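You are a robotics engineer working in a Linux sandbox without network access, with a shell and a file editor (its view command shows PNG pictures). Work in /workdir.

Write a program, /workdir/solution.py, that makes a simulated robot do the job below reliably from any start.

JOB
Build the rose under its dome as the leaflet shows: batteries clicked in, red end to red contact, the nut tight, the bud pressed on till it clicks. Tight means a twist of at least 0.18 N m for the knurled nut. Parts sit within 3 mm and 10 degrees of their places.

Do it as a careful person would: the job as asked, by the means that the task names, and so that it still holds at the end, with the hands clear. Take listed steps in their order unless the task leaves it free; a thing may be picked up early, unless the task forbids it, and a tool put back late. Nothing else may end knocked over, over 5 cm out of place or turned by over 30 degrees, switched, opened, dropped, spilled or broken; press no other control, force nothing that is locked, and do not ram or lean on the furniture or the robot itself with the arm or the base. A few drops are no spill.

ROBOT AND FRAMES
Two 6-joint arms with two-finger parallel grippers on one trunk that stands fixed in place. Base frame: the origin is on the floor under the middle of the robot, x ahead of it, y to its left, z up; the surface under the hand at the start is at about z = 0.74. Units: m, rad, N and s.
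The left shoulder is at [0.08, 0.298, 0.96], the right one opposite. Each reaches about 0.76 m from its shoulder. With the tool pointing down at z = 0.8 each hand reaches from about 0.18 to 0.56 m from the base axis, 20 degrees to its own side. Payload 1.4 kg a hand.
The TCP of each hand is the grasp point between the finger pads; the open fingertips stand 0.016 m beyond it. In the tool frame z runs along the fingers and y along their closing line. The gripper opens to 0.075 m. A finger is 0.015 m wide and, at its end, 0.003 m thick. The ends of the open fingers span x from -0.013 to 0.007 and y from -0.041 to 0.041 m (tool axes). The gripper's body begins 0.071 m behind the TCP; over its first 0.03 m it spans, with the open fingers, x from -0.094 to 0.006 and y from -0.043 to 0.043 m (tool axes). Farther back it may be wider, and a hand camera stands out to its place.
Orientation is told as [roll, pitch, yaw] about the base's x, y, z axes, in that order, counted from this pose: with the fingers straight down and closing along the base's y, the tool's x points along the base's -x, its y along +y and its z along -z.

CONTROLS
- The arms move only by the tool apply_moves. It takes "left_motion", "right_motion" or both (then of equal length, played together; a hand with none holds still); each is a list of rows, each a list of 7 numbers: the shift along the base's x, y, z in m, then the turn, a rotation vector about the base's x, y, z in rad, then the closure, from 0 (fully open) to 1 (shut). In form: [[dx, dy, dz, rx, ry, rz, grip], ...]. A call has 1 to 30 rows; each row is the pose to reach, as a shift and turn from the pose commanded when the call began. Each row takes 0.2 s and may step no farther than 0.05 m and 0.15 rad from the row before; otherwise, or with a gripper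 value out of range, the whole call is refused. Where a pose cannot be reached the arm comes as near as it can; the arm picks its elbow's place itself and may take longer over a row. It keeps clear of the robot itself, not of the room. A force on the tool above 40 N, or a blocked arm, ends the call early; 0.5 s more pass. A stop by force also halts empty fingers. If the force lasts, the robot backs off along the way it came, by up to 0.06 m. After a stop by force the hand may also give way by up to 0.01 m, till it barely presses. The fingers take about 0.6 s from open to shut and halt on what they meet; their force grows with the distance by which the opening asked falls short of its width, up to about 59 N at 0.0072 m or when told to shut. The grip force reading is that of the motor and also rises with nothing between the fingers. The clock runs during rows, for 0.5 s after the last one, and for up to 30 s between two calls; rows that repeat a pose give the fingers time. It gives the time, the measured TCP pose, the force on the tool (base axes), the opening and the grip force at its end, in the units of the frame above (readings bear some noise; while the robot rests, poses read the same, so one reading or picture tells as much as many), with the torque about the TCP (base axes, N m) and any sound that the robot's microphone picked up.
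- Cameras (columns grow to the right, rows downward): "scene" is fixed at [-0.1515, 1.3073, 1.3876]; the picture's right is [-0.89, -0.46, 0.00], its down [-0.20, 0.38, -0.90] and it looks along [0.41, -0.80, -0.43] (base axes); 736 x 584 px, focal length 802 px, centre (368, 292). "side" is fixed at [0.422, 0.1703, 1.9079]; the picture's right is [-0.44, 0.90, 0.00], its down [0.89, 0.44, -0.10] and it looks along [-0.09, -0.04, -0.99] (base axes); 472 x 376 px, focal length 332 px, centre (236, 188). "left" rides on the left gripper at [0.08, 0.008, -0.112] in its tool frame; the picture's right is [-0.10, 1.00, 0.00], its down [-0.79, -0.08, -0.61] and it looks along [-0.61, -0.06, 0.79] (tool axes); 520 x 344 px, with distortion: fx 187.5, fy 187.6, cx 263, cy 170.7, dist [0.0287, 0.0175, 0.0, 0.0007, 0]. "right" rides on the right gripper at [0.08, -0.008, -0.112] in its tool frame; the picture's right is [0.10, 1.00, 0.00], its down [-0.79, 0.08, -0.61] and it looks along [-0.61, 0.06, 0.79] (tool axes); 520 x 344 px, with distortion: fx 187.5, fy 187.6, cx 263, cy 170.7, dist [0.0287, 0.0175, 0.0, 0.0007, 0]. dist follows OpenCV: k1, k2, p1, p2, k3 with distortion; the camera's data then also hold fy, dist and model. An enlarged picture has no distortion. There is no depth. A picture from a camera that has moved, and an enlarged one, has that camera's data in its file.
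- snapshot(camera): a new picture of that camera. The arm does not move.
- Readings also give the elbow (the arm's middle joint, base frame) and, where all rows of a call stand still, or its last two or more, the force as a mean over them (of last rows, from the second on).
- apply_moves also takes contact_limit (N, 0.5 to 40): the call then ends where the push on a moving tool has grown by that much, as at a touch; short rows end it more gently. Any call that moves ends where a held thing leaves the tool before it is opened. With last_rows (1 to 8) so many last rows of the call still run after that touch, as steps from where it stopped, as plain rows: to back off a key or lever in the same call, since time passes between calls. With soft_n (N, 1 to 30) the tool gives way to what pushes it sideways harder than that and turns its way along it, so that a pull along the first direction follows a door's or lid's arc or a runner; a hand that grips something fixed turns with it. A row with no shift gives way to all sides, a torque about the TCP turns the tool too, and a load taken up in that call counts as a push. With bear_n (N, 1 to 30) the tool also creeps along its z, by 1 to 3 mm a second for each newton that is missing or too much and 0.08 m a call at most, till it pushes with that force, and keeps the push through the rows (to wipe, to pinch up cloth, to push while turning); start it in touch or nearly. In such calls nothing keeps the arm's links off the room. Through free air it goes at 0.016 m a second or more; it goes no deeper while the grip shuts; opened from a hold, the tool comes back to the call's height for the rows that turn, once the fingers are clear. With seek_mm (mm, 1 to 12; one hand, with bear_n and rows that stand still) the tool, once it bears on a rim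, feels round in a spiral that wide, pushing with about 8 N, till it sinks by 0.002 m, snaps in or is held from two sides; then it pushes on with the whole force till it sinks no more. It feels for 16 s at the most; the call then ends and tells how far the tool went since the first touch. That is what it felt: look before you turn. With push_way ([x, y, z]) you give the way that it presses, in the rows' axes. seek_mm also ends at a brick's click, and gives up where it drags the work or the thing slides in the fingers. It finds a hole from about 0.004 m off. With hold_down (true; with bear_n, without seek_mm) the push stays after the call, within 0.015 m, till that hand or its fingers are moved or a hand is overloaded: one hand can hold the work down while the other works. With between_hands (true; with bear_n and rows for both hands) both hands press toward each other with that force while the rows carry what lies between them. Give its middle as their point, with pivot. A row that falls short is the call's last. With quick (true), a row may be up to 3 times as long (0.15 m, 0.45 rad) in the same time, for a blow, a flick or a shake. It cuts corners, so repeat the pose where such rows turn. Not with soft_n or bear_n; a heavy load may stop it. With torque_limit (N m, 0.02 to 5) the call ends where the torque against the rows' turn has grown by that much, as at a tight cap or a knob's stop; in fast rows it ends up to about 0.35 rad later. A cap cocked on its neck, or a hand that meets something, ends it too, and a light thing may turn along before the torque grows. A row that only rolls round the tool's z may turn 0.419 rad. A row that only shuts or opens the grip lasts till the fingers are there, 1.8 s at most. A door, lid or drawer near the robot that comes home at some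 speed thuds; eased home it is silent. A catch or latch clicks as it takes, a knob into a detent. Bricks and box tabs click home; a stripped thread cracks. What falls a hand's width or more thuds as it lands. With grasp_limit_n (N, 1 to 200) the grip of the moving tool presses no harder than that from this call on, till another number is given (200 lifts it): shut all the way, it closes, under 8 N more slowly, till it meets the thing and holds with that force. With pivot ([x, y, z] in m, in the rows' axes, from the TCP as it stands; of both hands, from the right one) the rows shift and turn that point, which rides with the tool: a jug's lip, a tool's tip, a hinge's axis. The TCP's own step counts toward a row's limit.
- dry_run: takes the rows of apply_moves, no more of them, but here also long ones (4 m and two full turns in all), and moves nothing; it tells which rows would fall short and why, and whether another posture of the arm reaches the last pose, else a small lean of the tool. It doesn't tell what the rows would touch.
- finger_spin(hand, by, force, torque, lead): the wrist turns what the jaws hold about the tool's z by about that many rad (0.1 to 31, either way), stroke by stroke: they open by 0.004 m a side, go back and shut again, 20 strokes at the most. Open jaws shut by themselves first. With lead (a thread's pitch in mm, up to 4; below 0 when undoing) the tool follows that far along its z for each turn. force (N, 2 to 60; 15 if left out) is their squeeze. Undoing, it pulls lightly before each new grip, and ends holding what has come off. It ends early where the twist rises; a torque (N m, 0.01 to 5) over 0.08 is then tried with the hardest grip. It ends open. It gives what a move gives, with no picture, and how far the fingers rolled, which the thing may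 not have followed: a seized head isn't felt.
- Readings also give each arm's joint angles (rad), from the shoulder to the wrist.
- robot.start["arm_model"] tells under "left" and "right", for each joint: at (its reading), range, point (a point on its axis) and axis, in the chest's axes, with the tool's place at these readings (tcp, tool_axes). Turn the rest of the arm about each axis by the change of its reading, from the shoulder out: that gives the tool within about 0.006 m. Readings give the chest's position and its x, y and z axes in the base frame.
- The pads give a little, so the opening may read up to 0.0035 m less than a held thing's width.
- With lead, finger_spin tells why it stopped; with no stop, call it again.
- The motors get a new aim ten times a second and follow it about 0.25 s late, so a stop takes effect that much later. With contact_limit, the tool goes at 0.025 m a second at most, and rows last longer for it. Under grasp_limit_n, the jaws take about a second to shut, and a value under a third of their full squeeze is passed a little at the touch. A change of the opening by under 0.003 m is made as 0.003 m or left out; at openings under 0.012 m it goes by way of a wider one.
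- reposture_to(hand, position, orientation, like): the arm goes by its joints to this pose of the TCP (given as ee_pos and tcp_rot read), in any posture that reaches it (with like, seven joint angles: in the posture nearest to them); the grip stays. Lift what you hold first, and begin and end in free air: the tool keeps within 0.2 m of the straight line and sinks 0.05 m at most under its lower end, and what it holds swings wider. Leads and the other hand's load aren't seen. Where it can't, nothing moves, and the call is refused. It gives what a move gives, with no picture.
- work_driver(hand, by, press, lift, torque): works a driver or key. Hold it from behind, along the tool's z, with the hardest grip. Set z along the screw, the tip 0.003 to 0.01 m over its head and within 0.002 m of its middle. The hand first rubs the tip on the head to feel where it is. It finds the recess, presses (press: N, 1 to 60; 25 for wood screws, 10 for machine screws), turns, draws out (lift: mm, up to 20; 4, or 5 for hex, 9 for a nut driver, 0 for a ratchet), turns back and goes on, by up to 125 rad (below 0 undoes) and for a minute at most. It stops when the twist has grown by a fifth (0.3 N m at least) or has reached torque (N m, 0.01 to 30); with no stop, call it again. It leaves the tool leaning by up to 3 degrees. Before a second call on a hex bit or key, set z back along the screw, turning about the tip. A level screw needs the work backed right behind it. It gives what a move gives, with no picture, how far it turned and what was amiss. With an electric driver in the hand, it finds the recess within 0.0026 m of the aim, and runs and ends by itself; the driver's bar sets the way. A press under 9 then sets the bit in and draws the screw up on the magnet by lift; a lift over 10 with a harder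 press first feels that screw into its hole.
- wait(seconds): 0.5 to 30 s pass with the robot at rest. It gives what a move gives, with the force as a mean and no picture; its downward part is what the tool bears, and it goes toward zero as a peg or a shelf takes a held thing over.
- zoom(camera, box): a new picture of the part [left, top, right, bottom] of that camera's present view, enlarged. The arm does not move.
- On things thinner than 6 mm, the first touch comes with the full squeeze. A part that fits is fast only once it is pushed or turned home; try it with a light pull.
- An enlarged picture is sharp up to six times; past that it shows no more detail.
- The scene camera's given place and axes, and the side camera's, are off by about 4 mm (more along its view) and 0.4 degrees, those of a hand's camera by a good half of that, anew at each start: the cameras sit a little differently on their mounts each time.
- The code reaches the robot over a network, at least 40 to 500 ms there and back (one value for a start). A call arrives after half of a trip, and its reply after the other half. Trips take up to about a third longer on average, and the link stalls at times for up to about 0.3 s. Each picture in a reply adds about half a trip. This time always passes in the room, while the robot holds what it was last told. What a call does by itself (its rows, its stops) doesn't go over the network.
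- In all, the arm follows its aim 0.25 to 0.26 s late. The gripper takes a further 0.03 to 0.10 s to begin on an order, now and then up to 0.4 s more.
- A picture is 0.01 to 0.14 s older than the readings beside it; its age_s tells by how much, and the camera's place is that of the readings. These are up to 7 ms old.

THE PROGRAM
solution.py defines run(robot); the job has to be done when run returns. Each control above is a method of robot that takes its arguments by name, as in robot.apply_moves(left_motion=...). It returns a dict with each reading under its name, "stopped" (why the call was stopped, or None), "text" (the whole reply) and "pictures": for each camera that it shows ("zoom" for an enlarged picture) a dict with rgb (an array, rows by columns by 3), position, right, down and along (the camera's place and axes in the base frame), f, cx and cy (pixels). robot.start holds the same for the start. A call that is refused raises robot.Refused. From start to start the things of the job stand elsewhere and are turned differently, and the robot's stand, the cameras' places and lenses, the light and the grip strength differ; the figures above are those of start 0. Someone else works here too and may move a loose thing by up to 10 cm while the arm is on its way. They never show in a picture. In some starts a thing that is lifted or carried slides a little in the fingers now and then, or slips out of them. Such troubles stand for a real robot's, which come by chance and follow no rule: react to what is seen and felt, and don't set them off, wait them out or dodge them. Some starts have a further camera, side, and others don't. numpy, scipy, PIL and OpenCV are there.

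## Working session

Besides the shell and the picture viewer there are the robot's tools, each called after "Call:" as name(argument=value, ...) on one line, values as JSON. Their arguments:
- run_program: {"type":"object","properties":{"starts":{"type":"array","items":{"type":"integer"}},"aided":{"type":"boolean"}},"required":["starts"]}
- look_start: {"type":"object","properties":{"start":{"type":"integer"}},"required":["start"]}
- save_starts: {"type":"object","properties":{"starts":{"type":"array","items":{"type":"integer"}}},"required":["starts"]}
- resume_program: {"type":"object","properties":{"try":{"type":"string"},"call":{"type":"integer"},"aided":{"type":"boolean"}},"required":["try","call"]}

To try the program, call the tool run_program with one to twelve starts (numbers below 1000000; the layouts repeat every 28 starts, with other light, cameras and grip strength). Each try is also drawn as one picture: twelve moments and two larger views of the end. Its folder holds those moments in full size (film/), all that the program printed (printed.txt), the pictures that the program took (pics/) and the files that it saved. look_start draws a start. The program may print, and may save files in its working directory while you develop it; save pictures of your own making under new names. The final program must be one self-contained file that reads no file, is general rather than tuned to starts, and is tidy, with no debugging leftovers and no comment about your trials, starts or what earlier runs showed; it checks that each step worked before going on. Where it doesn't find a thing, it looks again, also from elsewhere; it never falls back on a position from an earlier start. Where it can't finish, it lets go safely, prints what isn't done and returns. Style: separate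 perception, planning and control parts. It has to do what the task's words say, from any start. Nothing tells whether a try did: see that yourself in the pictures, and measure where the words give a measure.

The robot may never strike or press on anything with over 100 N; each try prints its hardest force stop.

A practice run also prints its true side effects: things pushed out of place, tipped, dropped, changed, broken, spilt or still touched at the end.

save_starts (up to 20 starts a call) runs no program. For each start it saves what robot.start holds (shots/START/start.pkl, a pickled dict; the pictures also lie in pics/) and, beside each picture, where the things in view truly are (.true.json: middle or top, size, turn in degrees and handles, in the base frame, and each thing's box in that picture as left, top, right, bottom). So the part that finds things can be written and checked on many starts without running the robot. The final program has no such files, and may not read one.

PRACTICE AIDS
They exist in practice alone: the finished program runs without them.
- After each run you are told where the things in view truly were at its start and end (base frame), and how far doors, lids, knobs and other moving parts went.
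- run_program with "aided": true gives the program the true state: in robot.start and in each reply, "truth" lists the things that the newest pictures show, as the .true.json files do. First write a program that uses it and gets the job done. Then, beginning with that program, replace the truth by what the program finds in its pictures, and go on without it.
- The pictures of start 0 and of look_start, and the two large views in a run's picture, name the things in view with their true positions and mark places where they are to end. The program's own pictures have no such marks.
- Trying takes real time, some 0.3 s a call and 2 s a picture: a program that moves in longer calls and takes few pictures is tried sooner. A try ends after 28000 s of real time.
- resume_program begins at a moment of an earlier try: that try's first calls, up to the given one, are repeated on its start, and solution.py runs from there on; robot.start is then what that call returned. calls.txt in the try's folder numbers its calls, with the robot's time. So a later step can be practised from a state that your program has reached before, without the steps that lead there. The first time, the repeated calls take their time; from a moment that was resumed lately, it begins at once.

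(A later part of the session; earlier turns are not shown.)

```bash
cd /workdir; cat src/skills.py src/control.py
```

```text
import itertools
import numpy as np
from geometry import *
from kinematics import *
from shapes import *
from control import *
from collision import *
from grasps import *
from planner import *
from sight import *
from leaflet import *

# ----------------------------------------------------------------------------
# Picking up, handing over and setting down.
# ----------------------------------------------------------------------------
GRIP_FORCES = {LARGE_RING: 20, SMALL_RING: 20, PETAL: 40}
EMPTY = 0.4 * MM
LOOKOUTS = np.array(list(itertools.product((0.22, 0.36, 0.5), (-0.1, 0.08, 0.26, 0.44, 0.6), (0.98, 1.1))))


def note(*words):  # dev
    pass  # dev


class Missing(Trouble):
    """A thing is not where it was thought to be."""

    def __init__(self, thing):
        super().__init__(f"the {thing.kind.name} is not where it was")
        self.thing = thing


class Hands:
    """What the two hands do with one part at a time."""

    def __init__(self, rig, sight, bench):
        self.rig, self.sight, self.bench, self.arms = rig, sight, bench, rig.arms
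        self.grasp = None

    def load(self, hand):
        return next((thing for thing in self.bench.things if thing.holder is self.arms[hand]), None)

    def body(self, hand, joints=None, first=0):
        arm, load = self.arms[hand], self.load(hand)
        return arm_balls(arm.model, arm.joints if joints is None else joints, arm.width,
                         load and load_balls(load.kind, load.local), fine=False, first=first)

    def router(self, hand, opening=0.0):
        arm, load = self.arms[hand], self.load(hand)
        obstacles = Obstacles.of([thing.shape for thing in self.bench.things if thing is not load],
                                 self.body(OTHER[hand])[:, :3])
        return Router(arm.model, obstacles, max(arm.width, opening), load and load_balls(load.kind, load.local))

    def travel(self, hand, joints, opening=None):
        """Moves a hand to a posture, clear of everything; tells whether there was a way."""
        arm, load = self.arms[hand], self.load(hand)
        if abs(joints - arm.joints).max() < 0.06 and opening is None:
            return True
        router = self.router(hand, opening or 0.0)
        if router.width > arm.width + 4 * MM and router.room(arm.joints) < 4 * MM:
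            for higher in router.raised(arm.joints, 0.05):
                self.travel(hand, higher)
        path = router.route(arm.joints, joints)
        if path:
            self.rig.follow({hand: path}, 0.6 if load and load.kind is DOME else 1.0, opening)
        return bool(path)

    def rise(self, hand, height=None):
        """Lifts a hand straight up: so far, or else until it is higher than anything on the bench."""
        arm = self.arms[hand]
        height = height or TABLE_HEIGHT + 0.22 - arm.pose[2, 3]
        router = self.router(hand)
        router.ends = [(arm.joints, router.room(arm.joints))]
        for higher in router.raised(arm.joints, height) if height > 0.01 else ():
            if router.clear(arm.joints, higher):
                self.rig.follow({hand: [higher]}, 0.7)

    def park(self, hand):
        if not self.travel(hand, PARKED):
            raise Trouble(f"no clear way for the {hand} arm")

    def reach(self, hand, tool, opening=None):
        """Brings a hand to a pose; the other one makes way if it is empty."""
        joints, other = self.arms[hand].model.solve(tool), OTHER[hand]
        if self.arms[hand].model.slack(joints) < -0.01:
            raise Trouble(f"the {hand} arm cannot reach there")
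        crowded = not self.load(other) and Obstacles([self.body(other)[:, :3]]).room(self.body(hand, joints), 0.09) < 0.08
        if crowded or not self.travel(hand, joints, opening):
            if not self.load(other):
                self.park(other)
            if not self.travel(hand, joints, opening):
                raise Trouble(f"no clear way for the {hand} arm")

    def post(self, hand, marks, eyes, better_than=0.0):
        """Takes a hand's camera to where it adds most to the views of these marks from these places, if there is such a place."""
        arm = self.arms[hand]
        spots = LOOKOUTS * (1, arm.chain.side, 1)
        tools = np.array([pose(spot, frame(way, np.cross(UP, way))) @ turn(UP, roll)
                          for spot, way in zip(spots, marks.mean(0) - spots) for roll in (-0.9, 0, 0.9)])
        postures = arm.model.solve(tools[strain(arm.model, tools, 0.12) < np.inf])
        router, other = self.router(hand), Obstacles([self.body(OTHER[hand])[:, :3]])
        merits = np.array([self.sight.worth_from(hand, joints, marks, eyes) - 0.12 * abs(joints - arm.joints) @ Router.WEIGHTS
                           for joints in postures])
        return any(other.room(self.body(hand, joints), 0.07) > 0.06 and router.room(joints) > Router.MARGIN - MM
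                   and self.travel(hand, joints) for joints in postures[np.argsort(-merits)[:sum(merits > better_than)]])

    def watch(self, main, marks, wanted=0.45):
        """Posts the other hand's camera where it sees these marks from a second side, if no camera does."""
        best = self.sight.witnesses(main, marks)[0][1]
        if best < wanted:
            self.post(OTHER[main], marks, [self.sight.eye(main)], best)

    def held(self, thing):
        """The grasp by which a part is now held."""
        return Grasp(thing.kind, inverse(thing.local), self.grasp.width, places=self.grasp.places, passes=self.grasp.passes)

    def take(self, hand, thing, grasp):
        """Shuts the fingers on a part; tells whether they found it."""
        arm = self.arms[hand]
        self.rig.shut(hand, GRIP_FORCES.get(thing.kind, 200))
        note("shut", arm.width, self.rig.reply[hand + "_grip_force"])  # dev
        return arm.width > EMPTY and abs(arm.width - grasp.width) < 5 * MM

    def check_hold(self, thing):
        """Finds how the part sits in the fingers; tells whether it was seen there."""
        arm, points = thing.holder, box(thing.middle, thing.kind.mesh.radius + 5 * MM)
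        if arm.width < EMPTY:
            thing.put_on(None, thing.pose)
            raise Missing(thing)
        for others in (1, 3):
            views = self.sight.pictures(arm.hand, marks_on(thing), points, others)
            look = self.sight.locate(views, thing, {thing: loose(thing.kind, 2 * MM)})
            note("hold", look, thing)  # dev
            if look.agreement(thing) > POSSIBLE:
                return bool(look.adopt())
            self.watch(arm.hand, marks_on(thing), 1.0)
        return False

    def close_in(self, hand, goal):
        """Brings the open fingers round a part; if they end up aside, they go back and come again."""
        arm, start, aim = self.arms[hand], self.arms[hand].pose, goal
        for tolerance in (2.2 * MM, 2.6 * MM, 3.2 * MM):
            self.rig.glide(hand, backed(aim, 0.02), aim)
            miss = apply(goal, FINGERTIP * UP) - apply(arm.pose, FINGERTIP * UP)
            note("at grasp", -miss, "elbow %.2f" % arm.joints[2])  # dev
            if np.linalg.norm(miss) < tolerance:
                return
            self.rig.glide(hand, backed(aim, 0.02))
            if np.linalg.norm(miss) > 7 * MM:
                break
            aim = shifted(aim, 0.5 * miss)
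        self.rig.glide(hand, start)
        raise Trouble(f"something is in the way of the {hand} hand")

    def approach(self, thing, move):
        """Takes the hand before a part and looks at it; gives the look."""
        self.reach(move.hand, backed(move.tool, STANDOFF), move.opening)
        views = self.sight.pictures(move.hand, marks_on(thing), box(thing.middle, thing.kind.mesh.radius + 8 * MM))
        look = self.sight.locate(views, thing, {thing: loose(thing.kind, 2 * MM, 5 * DEG)})
        note("before pick", look, thing)  # dev
        if look.agreement(thing) < POSSIBLE:
            raise Missing(thing)
        return look.adopt()

    def pick(self, thing, move, look, height=LIFT):
        hand, arm = move.hand, self.arms[move.hand]
        if abs(arm.width - move.opening) > 2 * MM:
            self.rig.open_to(hand, move.opening)
        goal = look.correction(arm) @ move.tool
        self.close_in(hand, goal)
        miss = difference(arm.pose, goal)[:3] @ goal[:3, :3] * (1, 0, 1)
        if not self.take(hand, thing, move.grasp):
            self.let_go(hand, thing, move.opening)
            raise Trouble(f"the fingers missed the {thing.kind.name}")
        self.grasp = move.grasp
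        thing.put_on(arm, arm.pose @ pose(-miss) @ inverse(move.grasp.settled) @ inverse(move.part) @ thing.pose)
        self.rig.glide(hand, *self.lifts(arm, height))
        self.check_hold(thing)

    def lifts(self, arm, height):
        """The poses by which a part is lifted clear; it is drawn in if the arm is at full stretch."""
        first = arm.eased(shifted(arm.pose, (height - LIFT / 2) * UP))
        inward = unit((arm.chain.foot - first[:3, 3]) * (1, 1, 0))
        tops = np.array([shifted(first, LIFT / 2 * (UP + inward * share)) for share in (0, 0.5, 1, 2)])
        return [first, *tops[arm.model.slack(arm.model.solve(tops)) > 0.02][:1]]

    def let_go(self, hand, thing, opening):
        """Opens the fingers and draws them back until they are clear of the part."""
        arm = self.arms[hand]
        arm.weight = 0.0
        self.rig.open_to(hand, opening)
        part, back = Obstacles([surface(*thing.shape)]), backed(arm.pose, 0.02)
        for distance in (0.03, 0.045, 0.06, 0.08):
            if arm.model.slack(arm.model.solve(backed(arm.pose, distance))) > 0:
                back = backed(arm.pose, distance)
                if part.room(moved(back, hand_balls(0.0, False))) > 8 * MM:
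                    break
        self.rig.glide(hand, back, speed=0.4)

    def hand_over(self, thing, move):
        giver, taker = thing.holder, self.arms[move.hand]
        self.reach(giver.hand, move.part @ inverse(thing.local))
        self.reach(taker.hand, backed(thing.pose @ move.grasp.pose, STANDOFF), move.opening)
        points = box(thing.middle, thing.kind.mesh.radius + 8 * MM)
        look = self.sight.locate(self.sight.pictures(taker.hand, marks_on(thing), points, 2), thing,
                                 {thing: loose(thing.kind, 1.5 * MM, 4 * DEG)})
        note("before handover", look, thing)  # dev
        if look.agreement(thing) < POSSIBLE:
            raise Trouble(f"the {thing.kind.name} is not seen in the fingers")
        look.adopt()
        self.close_in(taker.hand, look.correction(taker) @ inverse(look.correction(giver)) @ thing.pose @ move.grasp.pose)
        if not self.take(taker.hand, thing, move.grasp):
            self.let_go(taker.hand, thing, move.opening)
            raise Trouble(f"the {taker.hand} hand missed the {thing.kind.name}")
        opening, self.grasp = self.grasp.width + 12 * MM, move.grasp
        thing.put_on(taker, taker.pose @ inverse(move.grasp.settled))
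        self.let_go(giver.hand, thing, opening)
        self.check_hold(thing)

    def set_down(self, thing, move):
        arm = thing.holder
        goal = move.part @ inverse(thing.local)
        self.reach(arm.hand, shifted(goal, LIFT * UP))
        self.rig.glide(arm.hand, shifted(goal, -1.5 * MM * UP))
        thing.put_on(None, move.part)
        self.let_go(arm.hand, thing, move.opening)
import numpy as np
from scipy.spatial.transform import Rotation
from geometry import *
from kinematics import *
from armmodel import *
from robotshape import *

# ----------------------------------------------------------------------------
# CONTROL: rows for the arms, with their errors and their friction made up for.
# ----------------------------------------------------------------------------
FRICTION, FRICTION_BY_LOAD = np.array([[3.6, 1.5, 6.0, 4.3, 4.8, 4.5], [0, 1.15, 0, 0, 8.0, 0]]) * 1e-3
SAG, SAG_BY_LOAD = np.array([[-0.4, 0.8, -2.5, 1.8, 0, 0], [0, -0.28, 0, 0, -3.0, 0]]) * 1e-3
ROW_SHIFT, ROW_TURN, ROW_JOINT = 0.044, 0.13, 0.25
MOST_ROWS = 30
LEANS = np.array([np.eye(4)] + [turn(axis, angle * DEG) for angle in (0.5, 1, 2, 3, 4.5, 6, 8)
                                for axis in [UP, -UP, *[(np.cos(way), np.sin(way), 0) for way in np.arange(12) * 30 * DEG]]])


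class Trouble(Exception):
    """A step did not go as planned."""


class Stance:
    """How an arm stands at rest: its readings, how far they lag the command, and its opening."""

    def __init__(self, model, joints, lag, width):
        self.model, self.joints, self.lag, self.width = model, joints, lag, width

    @property
    def true_joints(self):
        return self.joints + self.model.joint_errors(self.joints, self.lag)

    @property
    def tool(self):
        return self.model.tool(self.joints, self.lag)


class Arm:
    """What is known of one arm and what it was last told."""

    def __init__(self, model, reply):
        self.model, self.hand, self.chain = model, model.hand, model.chain
        self.command, self.command_known = read_tool(reply, self.hand), False
        self.closure, self.weight = 0.0, 0.0
        self.read(reply)

    def read(self, reply):
        self.reading = list(reply[self.hand + "_joint angles"])
        joints = read_joints(reply, self.hand)
        lag = np.nan_to_num(self.chain.solve(self.command) - joints)
        self.stance = Stance(self.model, joints, lag, reply[self.hand + "_width"])

    @property
    def pose(self):
        return self.stance.tool

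    @property
    def joints(self):
        return self.stance.true_joints

    @property
    def width(self):
        return self.stance.width

    def opening(self, width):
        """Sets the opening for the rows to come."""
        self.closure = float(np.clip(1 - width / FULL_OPENING, 0, 1))

    def lags(self, joints, push):
        """How far the joints lag while the tool pushes with this force, and how much more as they move."""
        weight = self.model.weight_torques(joints)
        pushing = self.chain.jacobian(joints)[:3].T @ (push + self.weight * UP)
        return SAG + SAG_BY_LOAD * weight + pushing / JOINT_STIFFNESS, FRICTION + FRICTION_BY_LOAD * abs(weight - pushing)

    def commands(self, path, pushes=None):
        """Poses to command so that the true joints pass these angles in turn, with the tool pushing so."""
        before, poses = self.joints, []
        standing, friction = self.lags(before, np.zeros(3))
        drag = np.clip((self.stance.lag - standing) / friction, -1, 1)
        for joints, push in zip(path, np.broadcast_to(0.0 if pushes is None else pushes, (len(path), 3))):
            drag = np.clip(drag + (joints - before) / 0.002, -1, 1)
            standing, friction = self.lags(joints, push)
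            lag = standing + drag * friction
            readings = joints - self.model.joint_errors(joints - self.model.values[self.model.ZERO], lag)
            poses.append(self.chain.forward(readings + lag))
            before = joints
        return poses

    def paced(self, path, speed):
        """The joint angles for each row along a path from where the arm stands; speed 1 is the fastest."""
        corners = np.vstack([self.joints, path])
        parts = np.ceil(abs(np.diff(corners, axis=0)).max(1) / 0.03 + 1e-9).astype(int)
        dense = np.vstack([np.linspace(a, b, n, endpoint=False) for a, b, n in zip(corners, corners[1:], parts)]
                          + [corners[-1]])
        tools = self.chain.forward(dense)
        steps = np.max([np.linalg.norm(np.diff(tools[:, :3, 3], axis=0), axis=1) / ROW_SHIFT,
                        turn_angles(tools[1:], tools[:-1]) / ROW_TURN,
                        abs(np.diff(dense, axis=0)).max(1) / ROW_JOINT], 0)
        way = np.r_[0, np.cumsum(steps + 1e-9)] / speed
        shares = np.r_[0.5, np.ones(max(0, int(np.ceil(way[-1] - 1.5)))), 0.65, 0.3, 0.1]
        marks = np.cumsum(shares) / shares.sum() * way[-1]
        return np.column_stack([np.interp(marks, way, angles) for angles in dense.T])

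    def within_limits(self, poses):
        """These commands, with more put in where a row would be too long."""
        rows = [self.command]
        for goal in poses:
            step = difference(goal, rows[-1])
            parts = int(max(np.linalg.norm(step[:3]) / 0.049, np.linalg.norm(step[3:]) / 0.147)) + 1
            rows += [*between(rows[-1], goal, parts + 1)[1:-1], goal] if parts > 1 else [goal]
        return rows[1:]

    def eased(self, tool, pivot=FINGERTIP * UP):
        """The pose, leant about a point in its frame by as little as brings it within reach."""
        centre = pose(apply(tool, pivot))
        tools = centre @ LEANS @ inverse(centre) @ tool
        return tools[np.argmax(self.model.slack(self.model.solve(tools)) > 0.01)]

    def line(self, tools):
        """The joint angles on straight lines from where the tool is through these poses."""
        corners = [self.pose, *tools]
        path = self.model.solve(np.vstack([between(a, b, 9)[1:] for a, b in zip(corners, corners[1:])]))
        if self.model.slack(path).min() < -0.01:
            raise Trouble(f"the {self.hand} arm cannot reach there")
        return path


class Rig:
    """The robot's controls."""

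    def __init__(self, robot, models):
        self.robot, self.reply = robot, robot.start
        self.arms = {hand: Arm(models[hand], robot.start) for hand in HANDS}
        self.heard = ""

    def call(self, name, **arguments):
        try:
            self.reply = getattr(self.robot, name)(**arguments)
        except self.robot.Refused as refusal:
            raise Trouble(str(refusal))
        self.heard += str(self.reply.get("heard", ""))
        return self.reply

    def read(self, hands):
        for hand in hands:
            self.arms[hand].read(self.reply)

    def stances(self):
        return {hand: arm.stance for hand, arm in self.arms.items()}

    def play(self, poses, opening=None, **options):
        """Commands these poses for each hand, a row each; the fingers go to the opening once the hand is under way."""
        poses = {hand: self.arms[hand].within_limits(goals) for hand, goals in poses.items()}
        count = max(map(len, poses.values()))
        for first in range(0, count, MOST_ROWS):
            motions, ends = {}, {}
            for hand, row_poses in poses.items():
                arm = self.arms[hand]
                rows = motions[hand + "_motion"] = []
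                for row in range(first, min(count, first + MOST_ROWS)):
                    ends[hand] = row_poses[min(row, len(row_poses) - 1)]
                    if opening is not None and row == min(4, count // 2):
                        arm.opening(opening)
                    rows.append([*map(float, difference(ends[hand], arm.command)), arm.closure])
            stopped = self.call("apply_moves", **motions, **options)["stopped"]
            for hand in poses:
                arm = self.arms[hand]
                arm.command = read_tool(self.reply, hand) if stopped else ends[hand]
                arm.command_known &= not stopped
            self.read(poses)
            if stopped:
                raise Trouble(stopped)

    def regain(self, hand):
        """Makes the commanded pose known again; only in free air."""
        arm = self.arms[hand]
        if not arm.command_known:
            angles = Rotation.from_matrix(arm.command[:3, :3] @ TOOL_DOWN).as_euler("xyz")
            self.call("reposture_to", hand=hand, position=arm.command[:3, 3].tolist(), orientation=angles.tolist(),
                      like=arm.reading)
            arm.command_known = True
            self.read([hand])

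    def follow(self, paths, speed=1.0, opening=None):
        """Moves the hands along paths of true joint angles."""
        self.play({hand: self.arms[hand].commands(self.arms[hand].paced(path, speed)) for hand, path in paths.items()}, opening)

    def glide(self, hand, *tools, speed=0.3):
        """Moves the tool in straight lines through these poses."""
        self.follow({hand: self.arms[hand].line(tools)}, speed)

    def trim(self, hand, goal, point, within):
        """Corrects the tool until this point in its frame lies where it would at the goal."""
        arm, aim = self.arms[hand], goal
        for _ in range(3):
            miss = apply(goal, point) - apply(arm.pose, point)
            if np.linalg.norm(miss * (1, 1, 0.5)) < within:
                return
            self.glide(hand, aim)
            aim = shifted(aim, 0.6 * (apply(goal, point) - apply(arm.pose, point)))

    def press(self, hand, goal, force):
        """Goes to a pose, pushes there with this force and eases off; gives the tool's pose at the height of the push."""
        arm = self.arms[hand]
        joints, rows = arm.line([goal])[-1], int(np.linalg.norm(force) / 4) + 2
        ramp = np.r_[np.linspace(0, 1, rows + 1)[1:], 1][:, None] * force
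        self.play({hand: arm.commands(np.r_[np.linspace(arm.joints, joints, rows + 1)[1:], [joints]], ramp)})
        pressed = arm.pose
        self.play({hand: arm.commands([arm.joints] * (rows // 2), np.linspace(force, 0 * force, rows // 2 + 1)[1:])})
        return pressed

    def open_to(self, hand, width):
        self.play({hand: [self.arms[hand].command]}, width)

    def shut(self, hand, force=200):
        self.arms[hand].closure = 1.0
        self.play({hand: [self.arms[hand].command]}, grasp_limit_n=force)
```

```bash
cd /workdir; cat src/shapes.py src/sight.py src/screwing.py
```

```text
import numpy as np
from geometry import *
from meshes import *

# ----------------------------------------------------------------------------
# The shapes of the kit's parts and of the things on the bench, in millimetres.
# Each stands on z = 0 with its axis along z, as it does in the finished rose.
# ----------------------------------------------------------------------------
TABLE_HEIGHT = 0.74
BATTERY_SIDE, BATTERY_HEIGHT = 29, 21
PETAL_CIRCLE = 13


def at(x=0, y=0, z=0, yaw=0, pitch=0, roll=0):
    """A pose from millimetres and degrees."""
    return pose(np.array([x, y, z]) * MM, rotation(UP * yaw * DEG) @ rotation(Y_AXIS * pitch * DEG)
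                @ rotation(X_AXIS * roll * DEG))


def rod(radius, low, high, colour, square=False):
    return lathe([(0, low), (radius, low), (radius, high), (0, high)], colour, 8 if square else 12,
                 square=range(4) if square else ())


def base_shape():
    """The label faces -y and the red contacts stand on the +x side."""
    label = [[(76 * np.sin(angle), -76 * np.cos(angle), z) for angle in np.linspace(-19.2, 19.2, 7) * DEG] for z in (8, 23.6)]
    solids = [lathe([(0, 0), (69, 0), (69, 3.3), (76, 3.3), (76, 28), (73, 36), (64.5, 36), (64.5, 30), (52, 30), (52, 10),
                     (0, 10)], BROWN, 48),
              sheet(np.array(label), 0.7, BRASS),
              lathe([(0, 10), (8, 10), (8, 53), (7, 54), (3.25, 54), (3.25, 27), (0, 27)], BRASS, 24, square=(4, 5))]
    for y in (-BATTERY_SIDE, BATTERY_SIDE):
        for x, colour in ((16, RED), (-16, WHITE)):
            solids.append(block((x - 2.9, y - 7.4, 10), (x + 2.9, y + 7.4, 14), DARK))
            solids += [block((x - 2.9, y + 7.4 * way, 10), (x + 2.9, y + 10.3 * way, 21.3), DARK) for way in (1, -1)]
            solids.append(block((26.3 * np.sign(x), y - 3.8, 10), (28.1 * np.sign(x), y + 3.8, 26), colour))
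    return Mesh(*solids)


def battery_shape():
    """Centred on its middle, the red end up."""
    return Mesh(lathe([(0, -25), (7, -25), (7, 8.8), (7, 23.7), (2.6, 23.7), (2.6, 25.2), (0, 25.2)],
                      [DARK, DARK, RED, RED, WHITE, WHITE], 20))


def stem_shape():
    return Mesh(lathe([(0, 0), (2.4, 0), (3, 0.8), (3, 105), (2.44, 106), (0, 106)], GREEN, 8, square=range(6)),
                lathe([(0, 105), (2.5, 105), (2.5, 110.4), (1.5, 112), (0, 112)], GREEN, 16))


def leaf_shape():
    """The blade points along +x."""
    x = np.array([8.6, 11.8, 14.9, 18.5, 21.5, 24.9, 27.8, 29.4, 31.2, 34.5, 37.6, 40.8, 44.1, 47.2, 50.1])
    half = np.array([0.5, 2.9, 6.5, 11.3, 12.1, 14.8, 13.6, 14, 14.6, 12, 11.5, 8.2, 6.4, 3.3, 0.9])
    u = (x - x[0]) / np.ptp(x)
    z = 8.63 + 8.58 * u + 4 * u * (1 - u) * (3.28 + 2.06 * u)
    blade = np.stack([np.stack([x, side * half, z + 0.28 * abs(side) * half], 1) for side in (-1, 0, 1)], 1)
    collar = lathe([(3.25, 0), (6.1, 0), (7, 0.9), (7, 13.1), (6.1, 14), (3.25, 14)], GREEN, 24, True, (0, 5))
    return Mesh(collar, sheet(blade, 1.16, GREEN), rod(1.3, 6, 9.6, GREEN).at(at(z=8.5, pitch=90)))


def calyx_shape():
    cup = lathe([(3.25, 0), (7.1, 0), (7, 2), (16.4, 6.6), (19.5, 11), (19.5, 19), (3.25, 19)], GREEN, 32, True, (0, 6))
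    holes = [block((PETAL_CIRCLE - 2.25, -2.25, 18), (PETAL_CIRCLE + 2.25, 2.25, 19.02), DARK).at(at(yaw=90 * k))
             for k in range(4)]
    return Mesh(cup, *holes)


def petal_wall(up, across):
    """Points of a petal's wall for shares up (0 to 1) and across (-1 to 1); the tab's root is the origin."""
    t = up * (1 - 0.23 * across ** 2 - 0.02 * across ** 4)
    radius = 14.86 + 13.59 * t ** 0.72 + 4 * t * (1 - t) * (11.64 - 3.86 * t) + 14.28 * t ** 6
    angle = np.interp(up, [0, 0.1, 0.2, 0.3, 0.4, 1], [10.3, 24, 32.3, 37.2, 39.5, 39.8]) * across * DEG
    return np.stack([radius * np.cos(angle) - PETAL_CIRCLE, radius * np.sin(angle), 0.68 + 39.56 * t], -1)


def petal_shape():
    """The flower's outside is +x."""
    wall = petal_wall(np.linspace(0, 1, 11)[:, None], np.linspace(-1, 1, 9))
    tab = lathe([(0, -12), (1.1, -12), (2, -11.1), (2, 1.5), (0, 1.5)], RED, 8, square=range(5))
    return Mesh(sheet(wall, 1.33, RED), tab)


def ring_shape(lobes, height, radius, half_angle, bulge, overlap):
    across = np.linspace(-1, 1, 7)
    t = np.linspace(0, 1, 7)[:, None] ** 1.3 * (1 - 0.2 * across ** 2)
    out = (7.5 + (radius - 7.5) * np.sin(t * np.pi / 2) + 4 * t * (1 - t) * bulge * (1.85 - 1.7 * t)
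           + across * (overlap + (1 - overlap) * t))
    angle = half_angle * DEG * across
    wall = np.stack([out * np.cos(angle), out * np.sin(angle), 5.3 + (height - 5.3) * t], -1)
    hub = lathe([(4.47, 0), (7.5, 0), (7.5, 10), (4.47, 10)], RED, 16, True)
    return Mesh(hub, *[sheet(wall, 1, RED).at(at(yaw=360 * k / lobes)) for k in range(lobes)])


def dome_shape():
    crown = [(61 * np.cos(t), 112 + 48 * np.sin(t)) for t in np.linspace(0, np.pi / 2, 8)]
    knob = [(0, 159.2), (10.8, 159.2), (6.8, 162.9), (6.8, 167), (11.8, 170), (11.8, 180), (9.3, 182), (0, 182)]
    return Mesh(lathe([(61, 0)] + crown, GLASS, 40), lathe(knob, BRASS, 24))


def far_board_shape():
    return Mesh(block((-55, -135, 0), (55, 135, 16), WOOD), *[rod(4, 15, 28, WOOD).at(at(-30, y)) for y in (-10, 90)])


def near_board_shape():
    pegs = [(-30, -47.5, 3, 26), (-30, 37.5, 3, 26), (-30, 122.5, 3, 26), (30, 57.5, 3, 21), (30, -52.5, 2.2, 18)]
    return Mesh(block((-55, -137.5, 0), (55, 137.5, 12), WOOD),
                *[rod(half, 11, top, WOOD, True).at(at(x, y)) for x, y, half, top in pegs])


def cradle_shape():
    return Mesh(block((-40, -35, 0), (40, 35, 8), WOOD),
                *[block((x - 1.5, y - 3, 7), (x + 1.5, y + 3, 15.5), WOOD) for x in (-31, -13, 13, 31) for y in (-16, 16)])


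def tray_shape():
    corners = np.array([(-1, -1, 0), (1, -1, 0), (1, 1, 0), (-1, 1, 0)])
    return Mesh(capped([corners * (48 - inset, 58.5 - inset, 0) + (0, 0, z)
                        for inset, z in ((0, 0), (0, 23), (2.5, 23), (2.5, 3))], RED))


def leaflet_shape():
    """The stand with a margin round it; the sheet's lower edge lies along y and leans back toward +x."""
    section = [(-6, 0), (-6, 4), (150, 275), (175, 275), (200, 0)]
    return Mesh(capped([[(x, y, z) for x, z in section] for y in (-235, 235)], WHITE))


class Kind:
    """A sort of thing: its shape, its main colour, its symmetry about z (0 for round) and how it tends to lie."""

    def __init__(self, name, mesh, colour, symmetry=1, rests=((0, 0),), count=1):
        self.name, self.mesh, self.colour, self.symmetry, self.count = name, mesh, colour, symmetry, count
        self.rests = [at(pitch=pitch) @ at(yaw=spin) for pitch, spin in rests]
        for rest in self.rests:
            rest[2, 3] = -apply(rest, mesh.points)[:, 2].min()
        count = symmetry if 0 < symmetry < 5 and symmetry != 3 else 24
        self.turns = np.array([at(yaw=360 * k / count) for k in range(count)])

    def unrest(self, transform):
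        """The angle by which a pose leans from the nearest way in which this kind tends to lie."""
        if self.symmetry == 1:
            return min(np.arccos(np.clip(rest[2, :3] @ transform[2, :3], -1, 1)) for rest in self.rests)
        return min(abs(np.arccos(rest[2, 2]) - np.arccos(np.clip(transform[2, 2], -1, 1))) for rest in self.rests)


BASE = Kind("base", base_shape(), BROWN)
BATTERY = Kind("battery", battery_shape(), RED, 0, [(90, 0)], 2)
COVER = Kind("cover", Mesh(lathe([(8.6, 0), (56, 0), (56, 4), (17, 4), (15, 14), (8.6, 14)], GREEN, 40, True)), GREEN, 0)
NUT = Kind("nut", Mesh(lathe([(8.4, 0), (15.5, 0), (15.5, 8.4), (14.5, 9.4), (8.4, 9.4)], BRASS, 32, True)), BRASS, 0)
STEM = Kind("stem", stem_shape(), GREEN, 4)
LEAF = Kind("leaf", leaf_shape(), GREEN, 1, [(21, 0), (23.5, 28), (23.5, -28)], 3)
CALYX = Kind("calyx", calyx_shape(), GREEN, 4)
PETAL = Kind("petal", petal_shape(), RED, 1, [(65.5, 9), (65.5, -9)], 4)
LARGE_RING = Kind("large ring", ring_shape(5, 41.6, 25.5, 46.1, 2.95, 0.26), RED, 5)
SMALL_RING = Kind("small ring", ring_shape(3, 36.6, 17.5, 76.8, 1.45, 0.09), RED, 3)
BUD = Kind("bud", Mesh(lathe([(0, 7), (2.6, 7), (2.6, 0.8), (3.4, 0), (6.2, 0), (6.9, 6), (8.5, 14), (8.5, 25.7),
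                              (4, 34), (0, 34)], PINK, 20)), PINK, 0, [(90, 0), (0, 0)])
DOME = Kind("dome", dome_shape(), BRASS, 0)
FAR_BOARD = Kind("far board", far_board_shape(), WOOD)
NEAR_BOARD = Kind("near board", near_board_shape(), WOOD)
CRADLE = Kind("cradle", cradle_shape(), WOOD, 2)
TRAY = Kind("tray", tray_shape(), RED, 2)
LEAFLET = Kind("leaflet", leaflet_shape(), WHITE)
import copy
import itertools
import numpy as np
from geometry import *
from kinematics import *
from shapes import *
from robotshape import *
from fitting import *
from spotting import *
from bench import *
from control import *
from cameras import *

# ----------------------------------------------------------------------------
# Close looks: parts, what they go into and the hands, all fitted to the same pictures.
# ----------------------------------------------------------------------------
WIDE = (5 * MM, 2.5 * MM, 1.3 * MM, 0.8 * MM)
NARROW = (2 * MM, 1.2 * MM, 0.8 * MM)
CERTAIN, LIKELY, POSSIBLE = 0.68, 0.52, 0.42
STANDING = spread([2 * MM, 2 * MM, 0.3 * MM], [3e-3, 3e-3, 2 * DEG])
SEATED = spread([0.25 * MM, 0.25 * MM, 0.4 * MM], [1.2 * DEG, 1.2 * DEG, 2.5 * DEG])


def loose(kind, shift=4 * MM, angle=8 * DEG):
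    return free_link(kind, np.eye(4), shift, angle).covariance


def built_doubts(thing):
    """The doubts about a built-in part and all that carries it."""
    return {thing: STANDING} if thing.holder is None else {**built_doubts(thing.holder), thing: SEATED}


def neighbour_doubts(bench, holder, spot):
    """The doubts about what carries a part, and about the other parts that it carries near this spot."""
    return {**built_doubts(holder), **{thing: SEATED for thing in bench.things
                                       if thing.holder is holder and np.linalg.norm(thing.middle - spot) < 0.035}}


def marks_on(thing, below=np.inf):
    """A few points spread over a thing, up to this height over its lowest."""
    points = apply(thing.pose, thing.kind.mesh.scatter(4 * MM)[0])
    points = points[points[:, 2] < points[:, 2].min() + below]
    return points[::len(points) // 30 + 1]


def box(centre, radius):
    return centre + radius * np.vstack([np.eye(3), -np.eye(3)])


class Look:
    """The outcome of a fit; nothing changes until it is adopted."""

    def __init__(self, fit, links, tools):
        self.fit, self.links, self.tools = fit, links, tools

    def agreement(self, thing):
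        share, count = self.fit.agreement(self.links[thing])
        return share * min(1, count / 25)

    def adopt(self):
        for thing, link in self.links.items():
            thing.local = link.pose
        return self

    def correction(self, arm):
        """What turns a pose among the things into the pose that this arm has to be sent to."""
        stance = next(stance for stance in self.tools if stance.model is arm.model)
        return stance.tool @ inverse(self.tools[stance].pose)


class Sight:
    def __init__(self, rig, cameras, bench):
        self.rig, self.cameras, self.bench = rig, cameras, bench

    def eye(self, camera):
        return self.cameras.lens(camera).pose[:3, 3]

    def worth(self, lens, marks, eyes, stances):
        """How much a camera adds to the views of these marks that were had from these other places."""
        middle = marks.mean(0)
        way = lens.pose[:3, 3] - middle
        clear = lens.inside(lens.project(marks), 8) & (way @ lens.pose[:3, 2] < 0)
        if not clear.any():
            return 0.0
        others = [thing.shape for thing in self.bench.things if np.linalg.norm(thing.middle - middle) > 0.03]
        clear &= ~meets(lens, marks, others + robot_shapes(stances), 5 * MM)[0]
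        crossing = min((np.linalg.norm(np.cross(unit(way), unit(eye - middle))) for eye in eyes), default=1)
        return min(1, lens.focal * SHARPEST_ZOOM * MM / np.linalg.norm(way) / 2.5) * clear.mean() * crossing

    def witnesses(self, main, marks):
        """The other cameras with their worth, the best first."""
        worths = {camera: self.worth(self.cameras.lens(camera), marks, [self.eye(main)], self.rig.stances())
                  for camera in self.cameras.lenses if camera != main}
        return sorted(worths.items(), key=lambda entry: -entry[1])

    def worth_from(self, hand, joints, marks, eyes):
        """The worth that this hand's camera would have at another posture."""
        model = self.rig.arms[hand].model
        stances = {**self.rig.stances(), hand: Stance(model, joints - model.values[model.ZERO], np.zeros(6), 0.02)}
        lens = copy.copy(self.cameras.lens(hand))
        lens.links = [Link(model.forward(joints) @ model.camera_in_tool)]
        return self.worth(lens, marks, eyes, stances)

    def pictures(self, main, marks, points, more=1):
        """Enlarged pictures that hold these points, from the main camera and those that add most on the marks."""
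        cameras = [main] + [camera for camera, worth in self.witnesses(main, marks)[:more] if worth > 0.12]
        views = [self.cameras.enlarge(camera, points) for camera in cameras]
        return [view for view in views if view]

    def examine(self, views, doubts, reaches=WIDE, guesses=None):
        """Fits these things, each within its doubt of where it is on its holder, or of a guess at that."""
        tools = self.cameras.calibration.place(views)
        links = {thing: Link((guesses or {}).get(thing, thing.local), doubt) for thing, doubt in doubts.items()}

        def chain(holder, view):
            if holder is None:
                return []
            if not isinstance(holder, Thing):
                return [tools[view.stances[holder.hand]]]
            return chain(holder.holder, view) + [links.get(holder) or Link(holder.local)]

        middle = np.mean([thing.middle for thing in doubts], 0)
        sightings = [(view, thing.kind.mesh, chain(thing, view)) for view in views for thing in doubts]
        sightings += [(view, fingers_shape(stance.width), [tools[stance]]) for view in views for stance in view.stances.values()
                      if np.linalg.norm(stance.tool[:3, 3] - middle) < 0.25]
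        scenery = {view: self.bench.scenery(middle, *doubts) + robot_shapes(view.stances, False) for view in views}
        return Look(Fit(sightings, scenery.get).solve(reaches), links, tools)

    def locate(self, views, thing, doubts, guesses=()):
        """As examine; if the thing is not surely where it is expected, these guesses and the poses near it are tried."""

        def trials():
            yield from guesses
            holder = thing.pose @ inverse(thing.local)
            for found in itertools.islice(nearby_poses(thing.kind, thing.pose, views, self.bench.scenery(thing.middle, thing)), 5):
                yield inverse(holder) @ found

        best = self.examine(views, doubts)
        merit = best.agreement(thing) + 0.04
        for guess in trials() if merit < CERTAIN + 0.04 else ():
            look = self.examine(views, {**doubts, thing: loose(thing.kind)}, WIDE, {thing: guess})
            if look.agreement(thing) > merit:
                best, merit = look, look.agreement(thing)
                if merit > CERTAIN + 0.08:
                    break
        return best
import numpy as np
from geometry import *
from kinematics import *
from armmodel import *
from shapes import *
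from control import *
from collision import *
from grasps import *
from planner import *
from sight import *
from skills import *

# ----------------------------------------------------------------------------
# Turning the nut down its post.
# ----------------------------------------------------------------------------
SWEEP_STEP = 5
NUT_OPENING, NUT_SEAT, NUT_TRAVEL, NUT_PITCH = np.array([43, 44.6, 4.4, 1.5]) * MM
HOLDING_PUSH, AMPLE_TWIST = 19, 0.38


def spun(tool, centre, angles):
    """A tool pose turned clockwise about an upright axis by each of these angles."""
    return np.array([pose(centre) @ turn(UP, -angle) @ pose(-centre) @ tool for angle in angles])


class Screwing:
    def __init__(self, hands, nut, base):
        self.hands, self.rig, self.sight, self.nut, self.base = hands, hands.rig, hands.sight, nut, base
        self.friction = 0.0

    def open_ways(self, hand, tools):
        """Which of these poses the hand can take with the fingers open."""
        model = self.rig.arms[hand].model
        obstacles = Obstacles.of([thing.shape for thing in self.hands.bench.things if thing is not self.nut])
        joints = model.solve(tools)
        free = (model.slack(joints) > 0.08) & (model.slack(model.solve(backed(tools, 0.03))) > 0.02)
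        if free.any():
            balls = arm_balls(model, joints[free], NUT_OPENING, fine=False)
            free[free] = (obstacles.room(balls, 5 * MM) > 0.5 * MM) & (table_room(balls) > 5 * MM)
        return free

    def best_stroke(self):
        """The hand, the grasp at the start of a stroke and the stroke's angle."""
        strokes, angles = [], np.arange(0, 360, SWEEP_STEP) * DEG
        upright = pose(self.nut.pose[:3, 3])
        for hand in HANDS:
            for grasp in across_axis(NUT, 31, [(7.5, 5)], range(-60, 61, 10)):
                tools = spun(upright @ grasp.pose, self.nut.middle, angles)
                free = np.tile(self.open_ways(hand, tools), 2)
                lengths = [np.argmin(np.r_[free[first:], False]) - 1 for first in range(len(angles))]
                strokes.append((hand, inverse(upright) @ tools[np.argmax(lengths)], max(lengths) * SWEEP_STEP * DEG))
        return max(strokes, key=lambda stroke: stroke[2] - 0.5 * stroke[1][2, 2])

    def look(self, hand):
        views = self.sight.pictures(hand, marks_on(self.nut), box(self.base.middle, 0.08))
        look = self.sight.examine(views, {self.base: STANDING, self.nut: spread([0.25 * MM, 0.25 * MM, 2 * MM], [DEG, DEG, 1e-4])})
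        note("nut", look, self.nut, self.base, look.links[self.nut].pose[:3, 3])  # dev
        if look.agreement(self.nut) < 0.4:
            raise Trouble("the nut is not seen on its post")
        return look.adopt()

    def twist(self, arm):
        """The torque with which the nut resists being turned clockwise, less what the joints' friction adds."""
        lever = arm.pose[:3, 3] - self.nut.middle
        return self.rig.reply[arm.hand + "_torque"][2] + np.cross(lever, self.rig.reply[arm.hand + "_force"])[2] - self.friction

    def idle(self, arm, start, stroke):
        """Learns what twist is read while the open fingers go round the nut."""
        twists = []
        for angle in np.array([1, 2, 3]) / 3 * min(stroke, 36 * DEG):
            self.swing(arm, start, [angle], 0)
            twists.append(self.twist(arm))
        note("idle", *["%.2f" % twist for twist in twists])  # dev
        self.friction = max(np.mean(twists), 0.04)
        self.swing(arm, start, np.linspace(angle, 0, 9), 0)

    def swing(self, arm, start, angles, push):
        """Takes the tool through these turns from the start, pushing down with this force."""
        path = arm.paced(arm.model.solve(spun(start, self.nut.middle, angles)), 1.0)
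        self.rig.play({arm.hand: arm.commands(path, -push * UP)})

    def tighten(self, arm, stroke):
        """Turns in small steps while the push keeps the base from spinning; gives the angle and the greatest twist."""
        start, done, twists = arm.pose, 0.0, [0.0]
        self.rig.play({arm.hand: arm.commands([arm.joints] * 4, np.linspace(0.25, 1, 4)[:, None] * -HOLDING_PUSH * UP)})
        while done < stroke and max(twists) < AMPLE_TWIST:
            step = min((15 if done > 30 * DEG and max(twists) < 0.1 else 5) * DEG, stroke - done + 1e-6)
            tools = spun(start, self.nut.middle, done + step * np.array([0.5, 1, 1]))
            self.rig.play({arm.hand: arm.commands(arm.model.solve(tools), -HOLDING_PUSH * UP)})
            done += step
            twists.append(self.twist(arm))
            slide = difference(arm.pose, tools[-1])[:3]
            note("turned %.0f twist %.2f" % (done / DEG, twists[-1]), slide, arm.width)  # dev
            if np.linalg.norm(slide) > 6 * MM or sum(twist > 0.15 for twist in twists) > 9:
                break
        self.rig.play({arm.hand: arm.commands([arm.joints] * 3, np.array([[0.6], [0.3], [0]]) * -HOLDING_PUSH * UP)})
        return done, max(twists)

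    def run(self):
        """Runs the nut down stroke by stroke, until it has withstood enough twist in more than one grip."""
        hand, grasp, stroke = self.best_stroke()
        note("stroke", hand, stroke / DEG, np.arccos(-grasp[2, 2]) / DEG + 1)  # dev
        if stroke < 15 * DEG:
            raise Trouble("no hand can turn the nut")
        arm, twists, free = self.rig.arms[hand], [], NUT_TRAVEL
        self.hands.reach(hand, backed(pose(self.nut.pose[:3, 3]) @ grasp, 0.03), NUT_OPENING)
        for _ in range(int(12 * np.pi / stroke) + 5):
            goal = self.look(hand).correction(arm) @ pose(self.nut.pose[:3, 3]) @ grasp
            self.rig.glide(hand, goal)
            if not self.friction:
                self.idle(arm, goal, stroke)
            self.rig.trim(hand, goal, FINGERTIP * UP, 1.5 * MM)
            self.rig.shut(hand)
            done = min(stroke, (min(free, self.nut.local[2, 3] - NUT_SEAT) - 0.6 * MM) / NUT_PITCH * 2 * np.pi)
            if done > stroke / 2:
                free -= done * NUT_PITCH / (2 * np.pi)
                self.swing(arm, arm.pose, np.linspace(0, done, 40)[1:], 4)
                note("swung %.0f twist %.2f" % (done / DEG, self.twist(arm)))  # dev
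            else:
                done, twist = self.tighten(arm, stroke)
                twists.append(twist)
            self.rig.open_to(hand, NUT_OPENING)
            if sum(twist > 0.27 for twist in twists) >= 2 or sum(twist > 0.2 for twist in twists) >= 4:
                return self.hands.let_go(hand, self.nut, NUT_OPENING)
            self.swing(arm, goal, np.linspace(done, 0, 40), 0)
        raise Trouble("the nut does not get tight")
```

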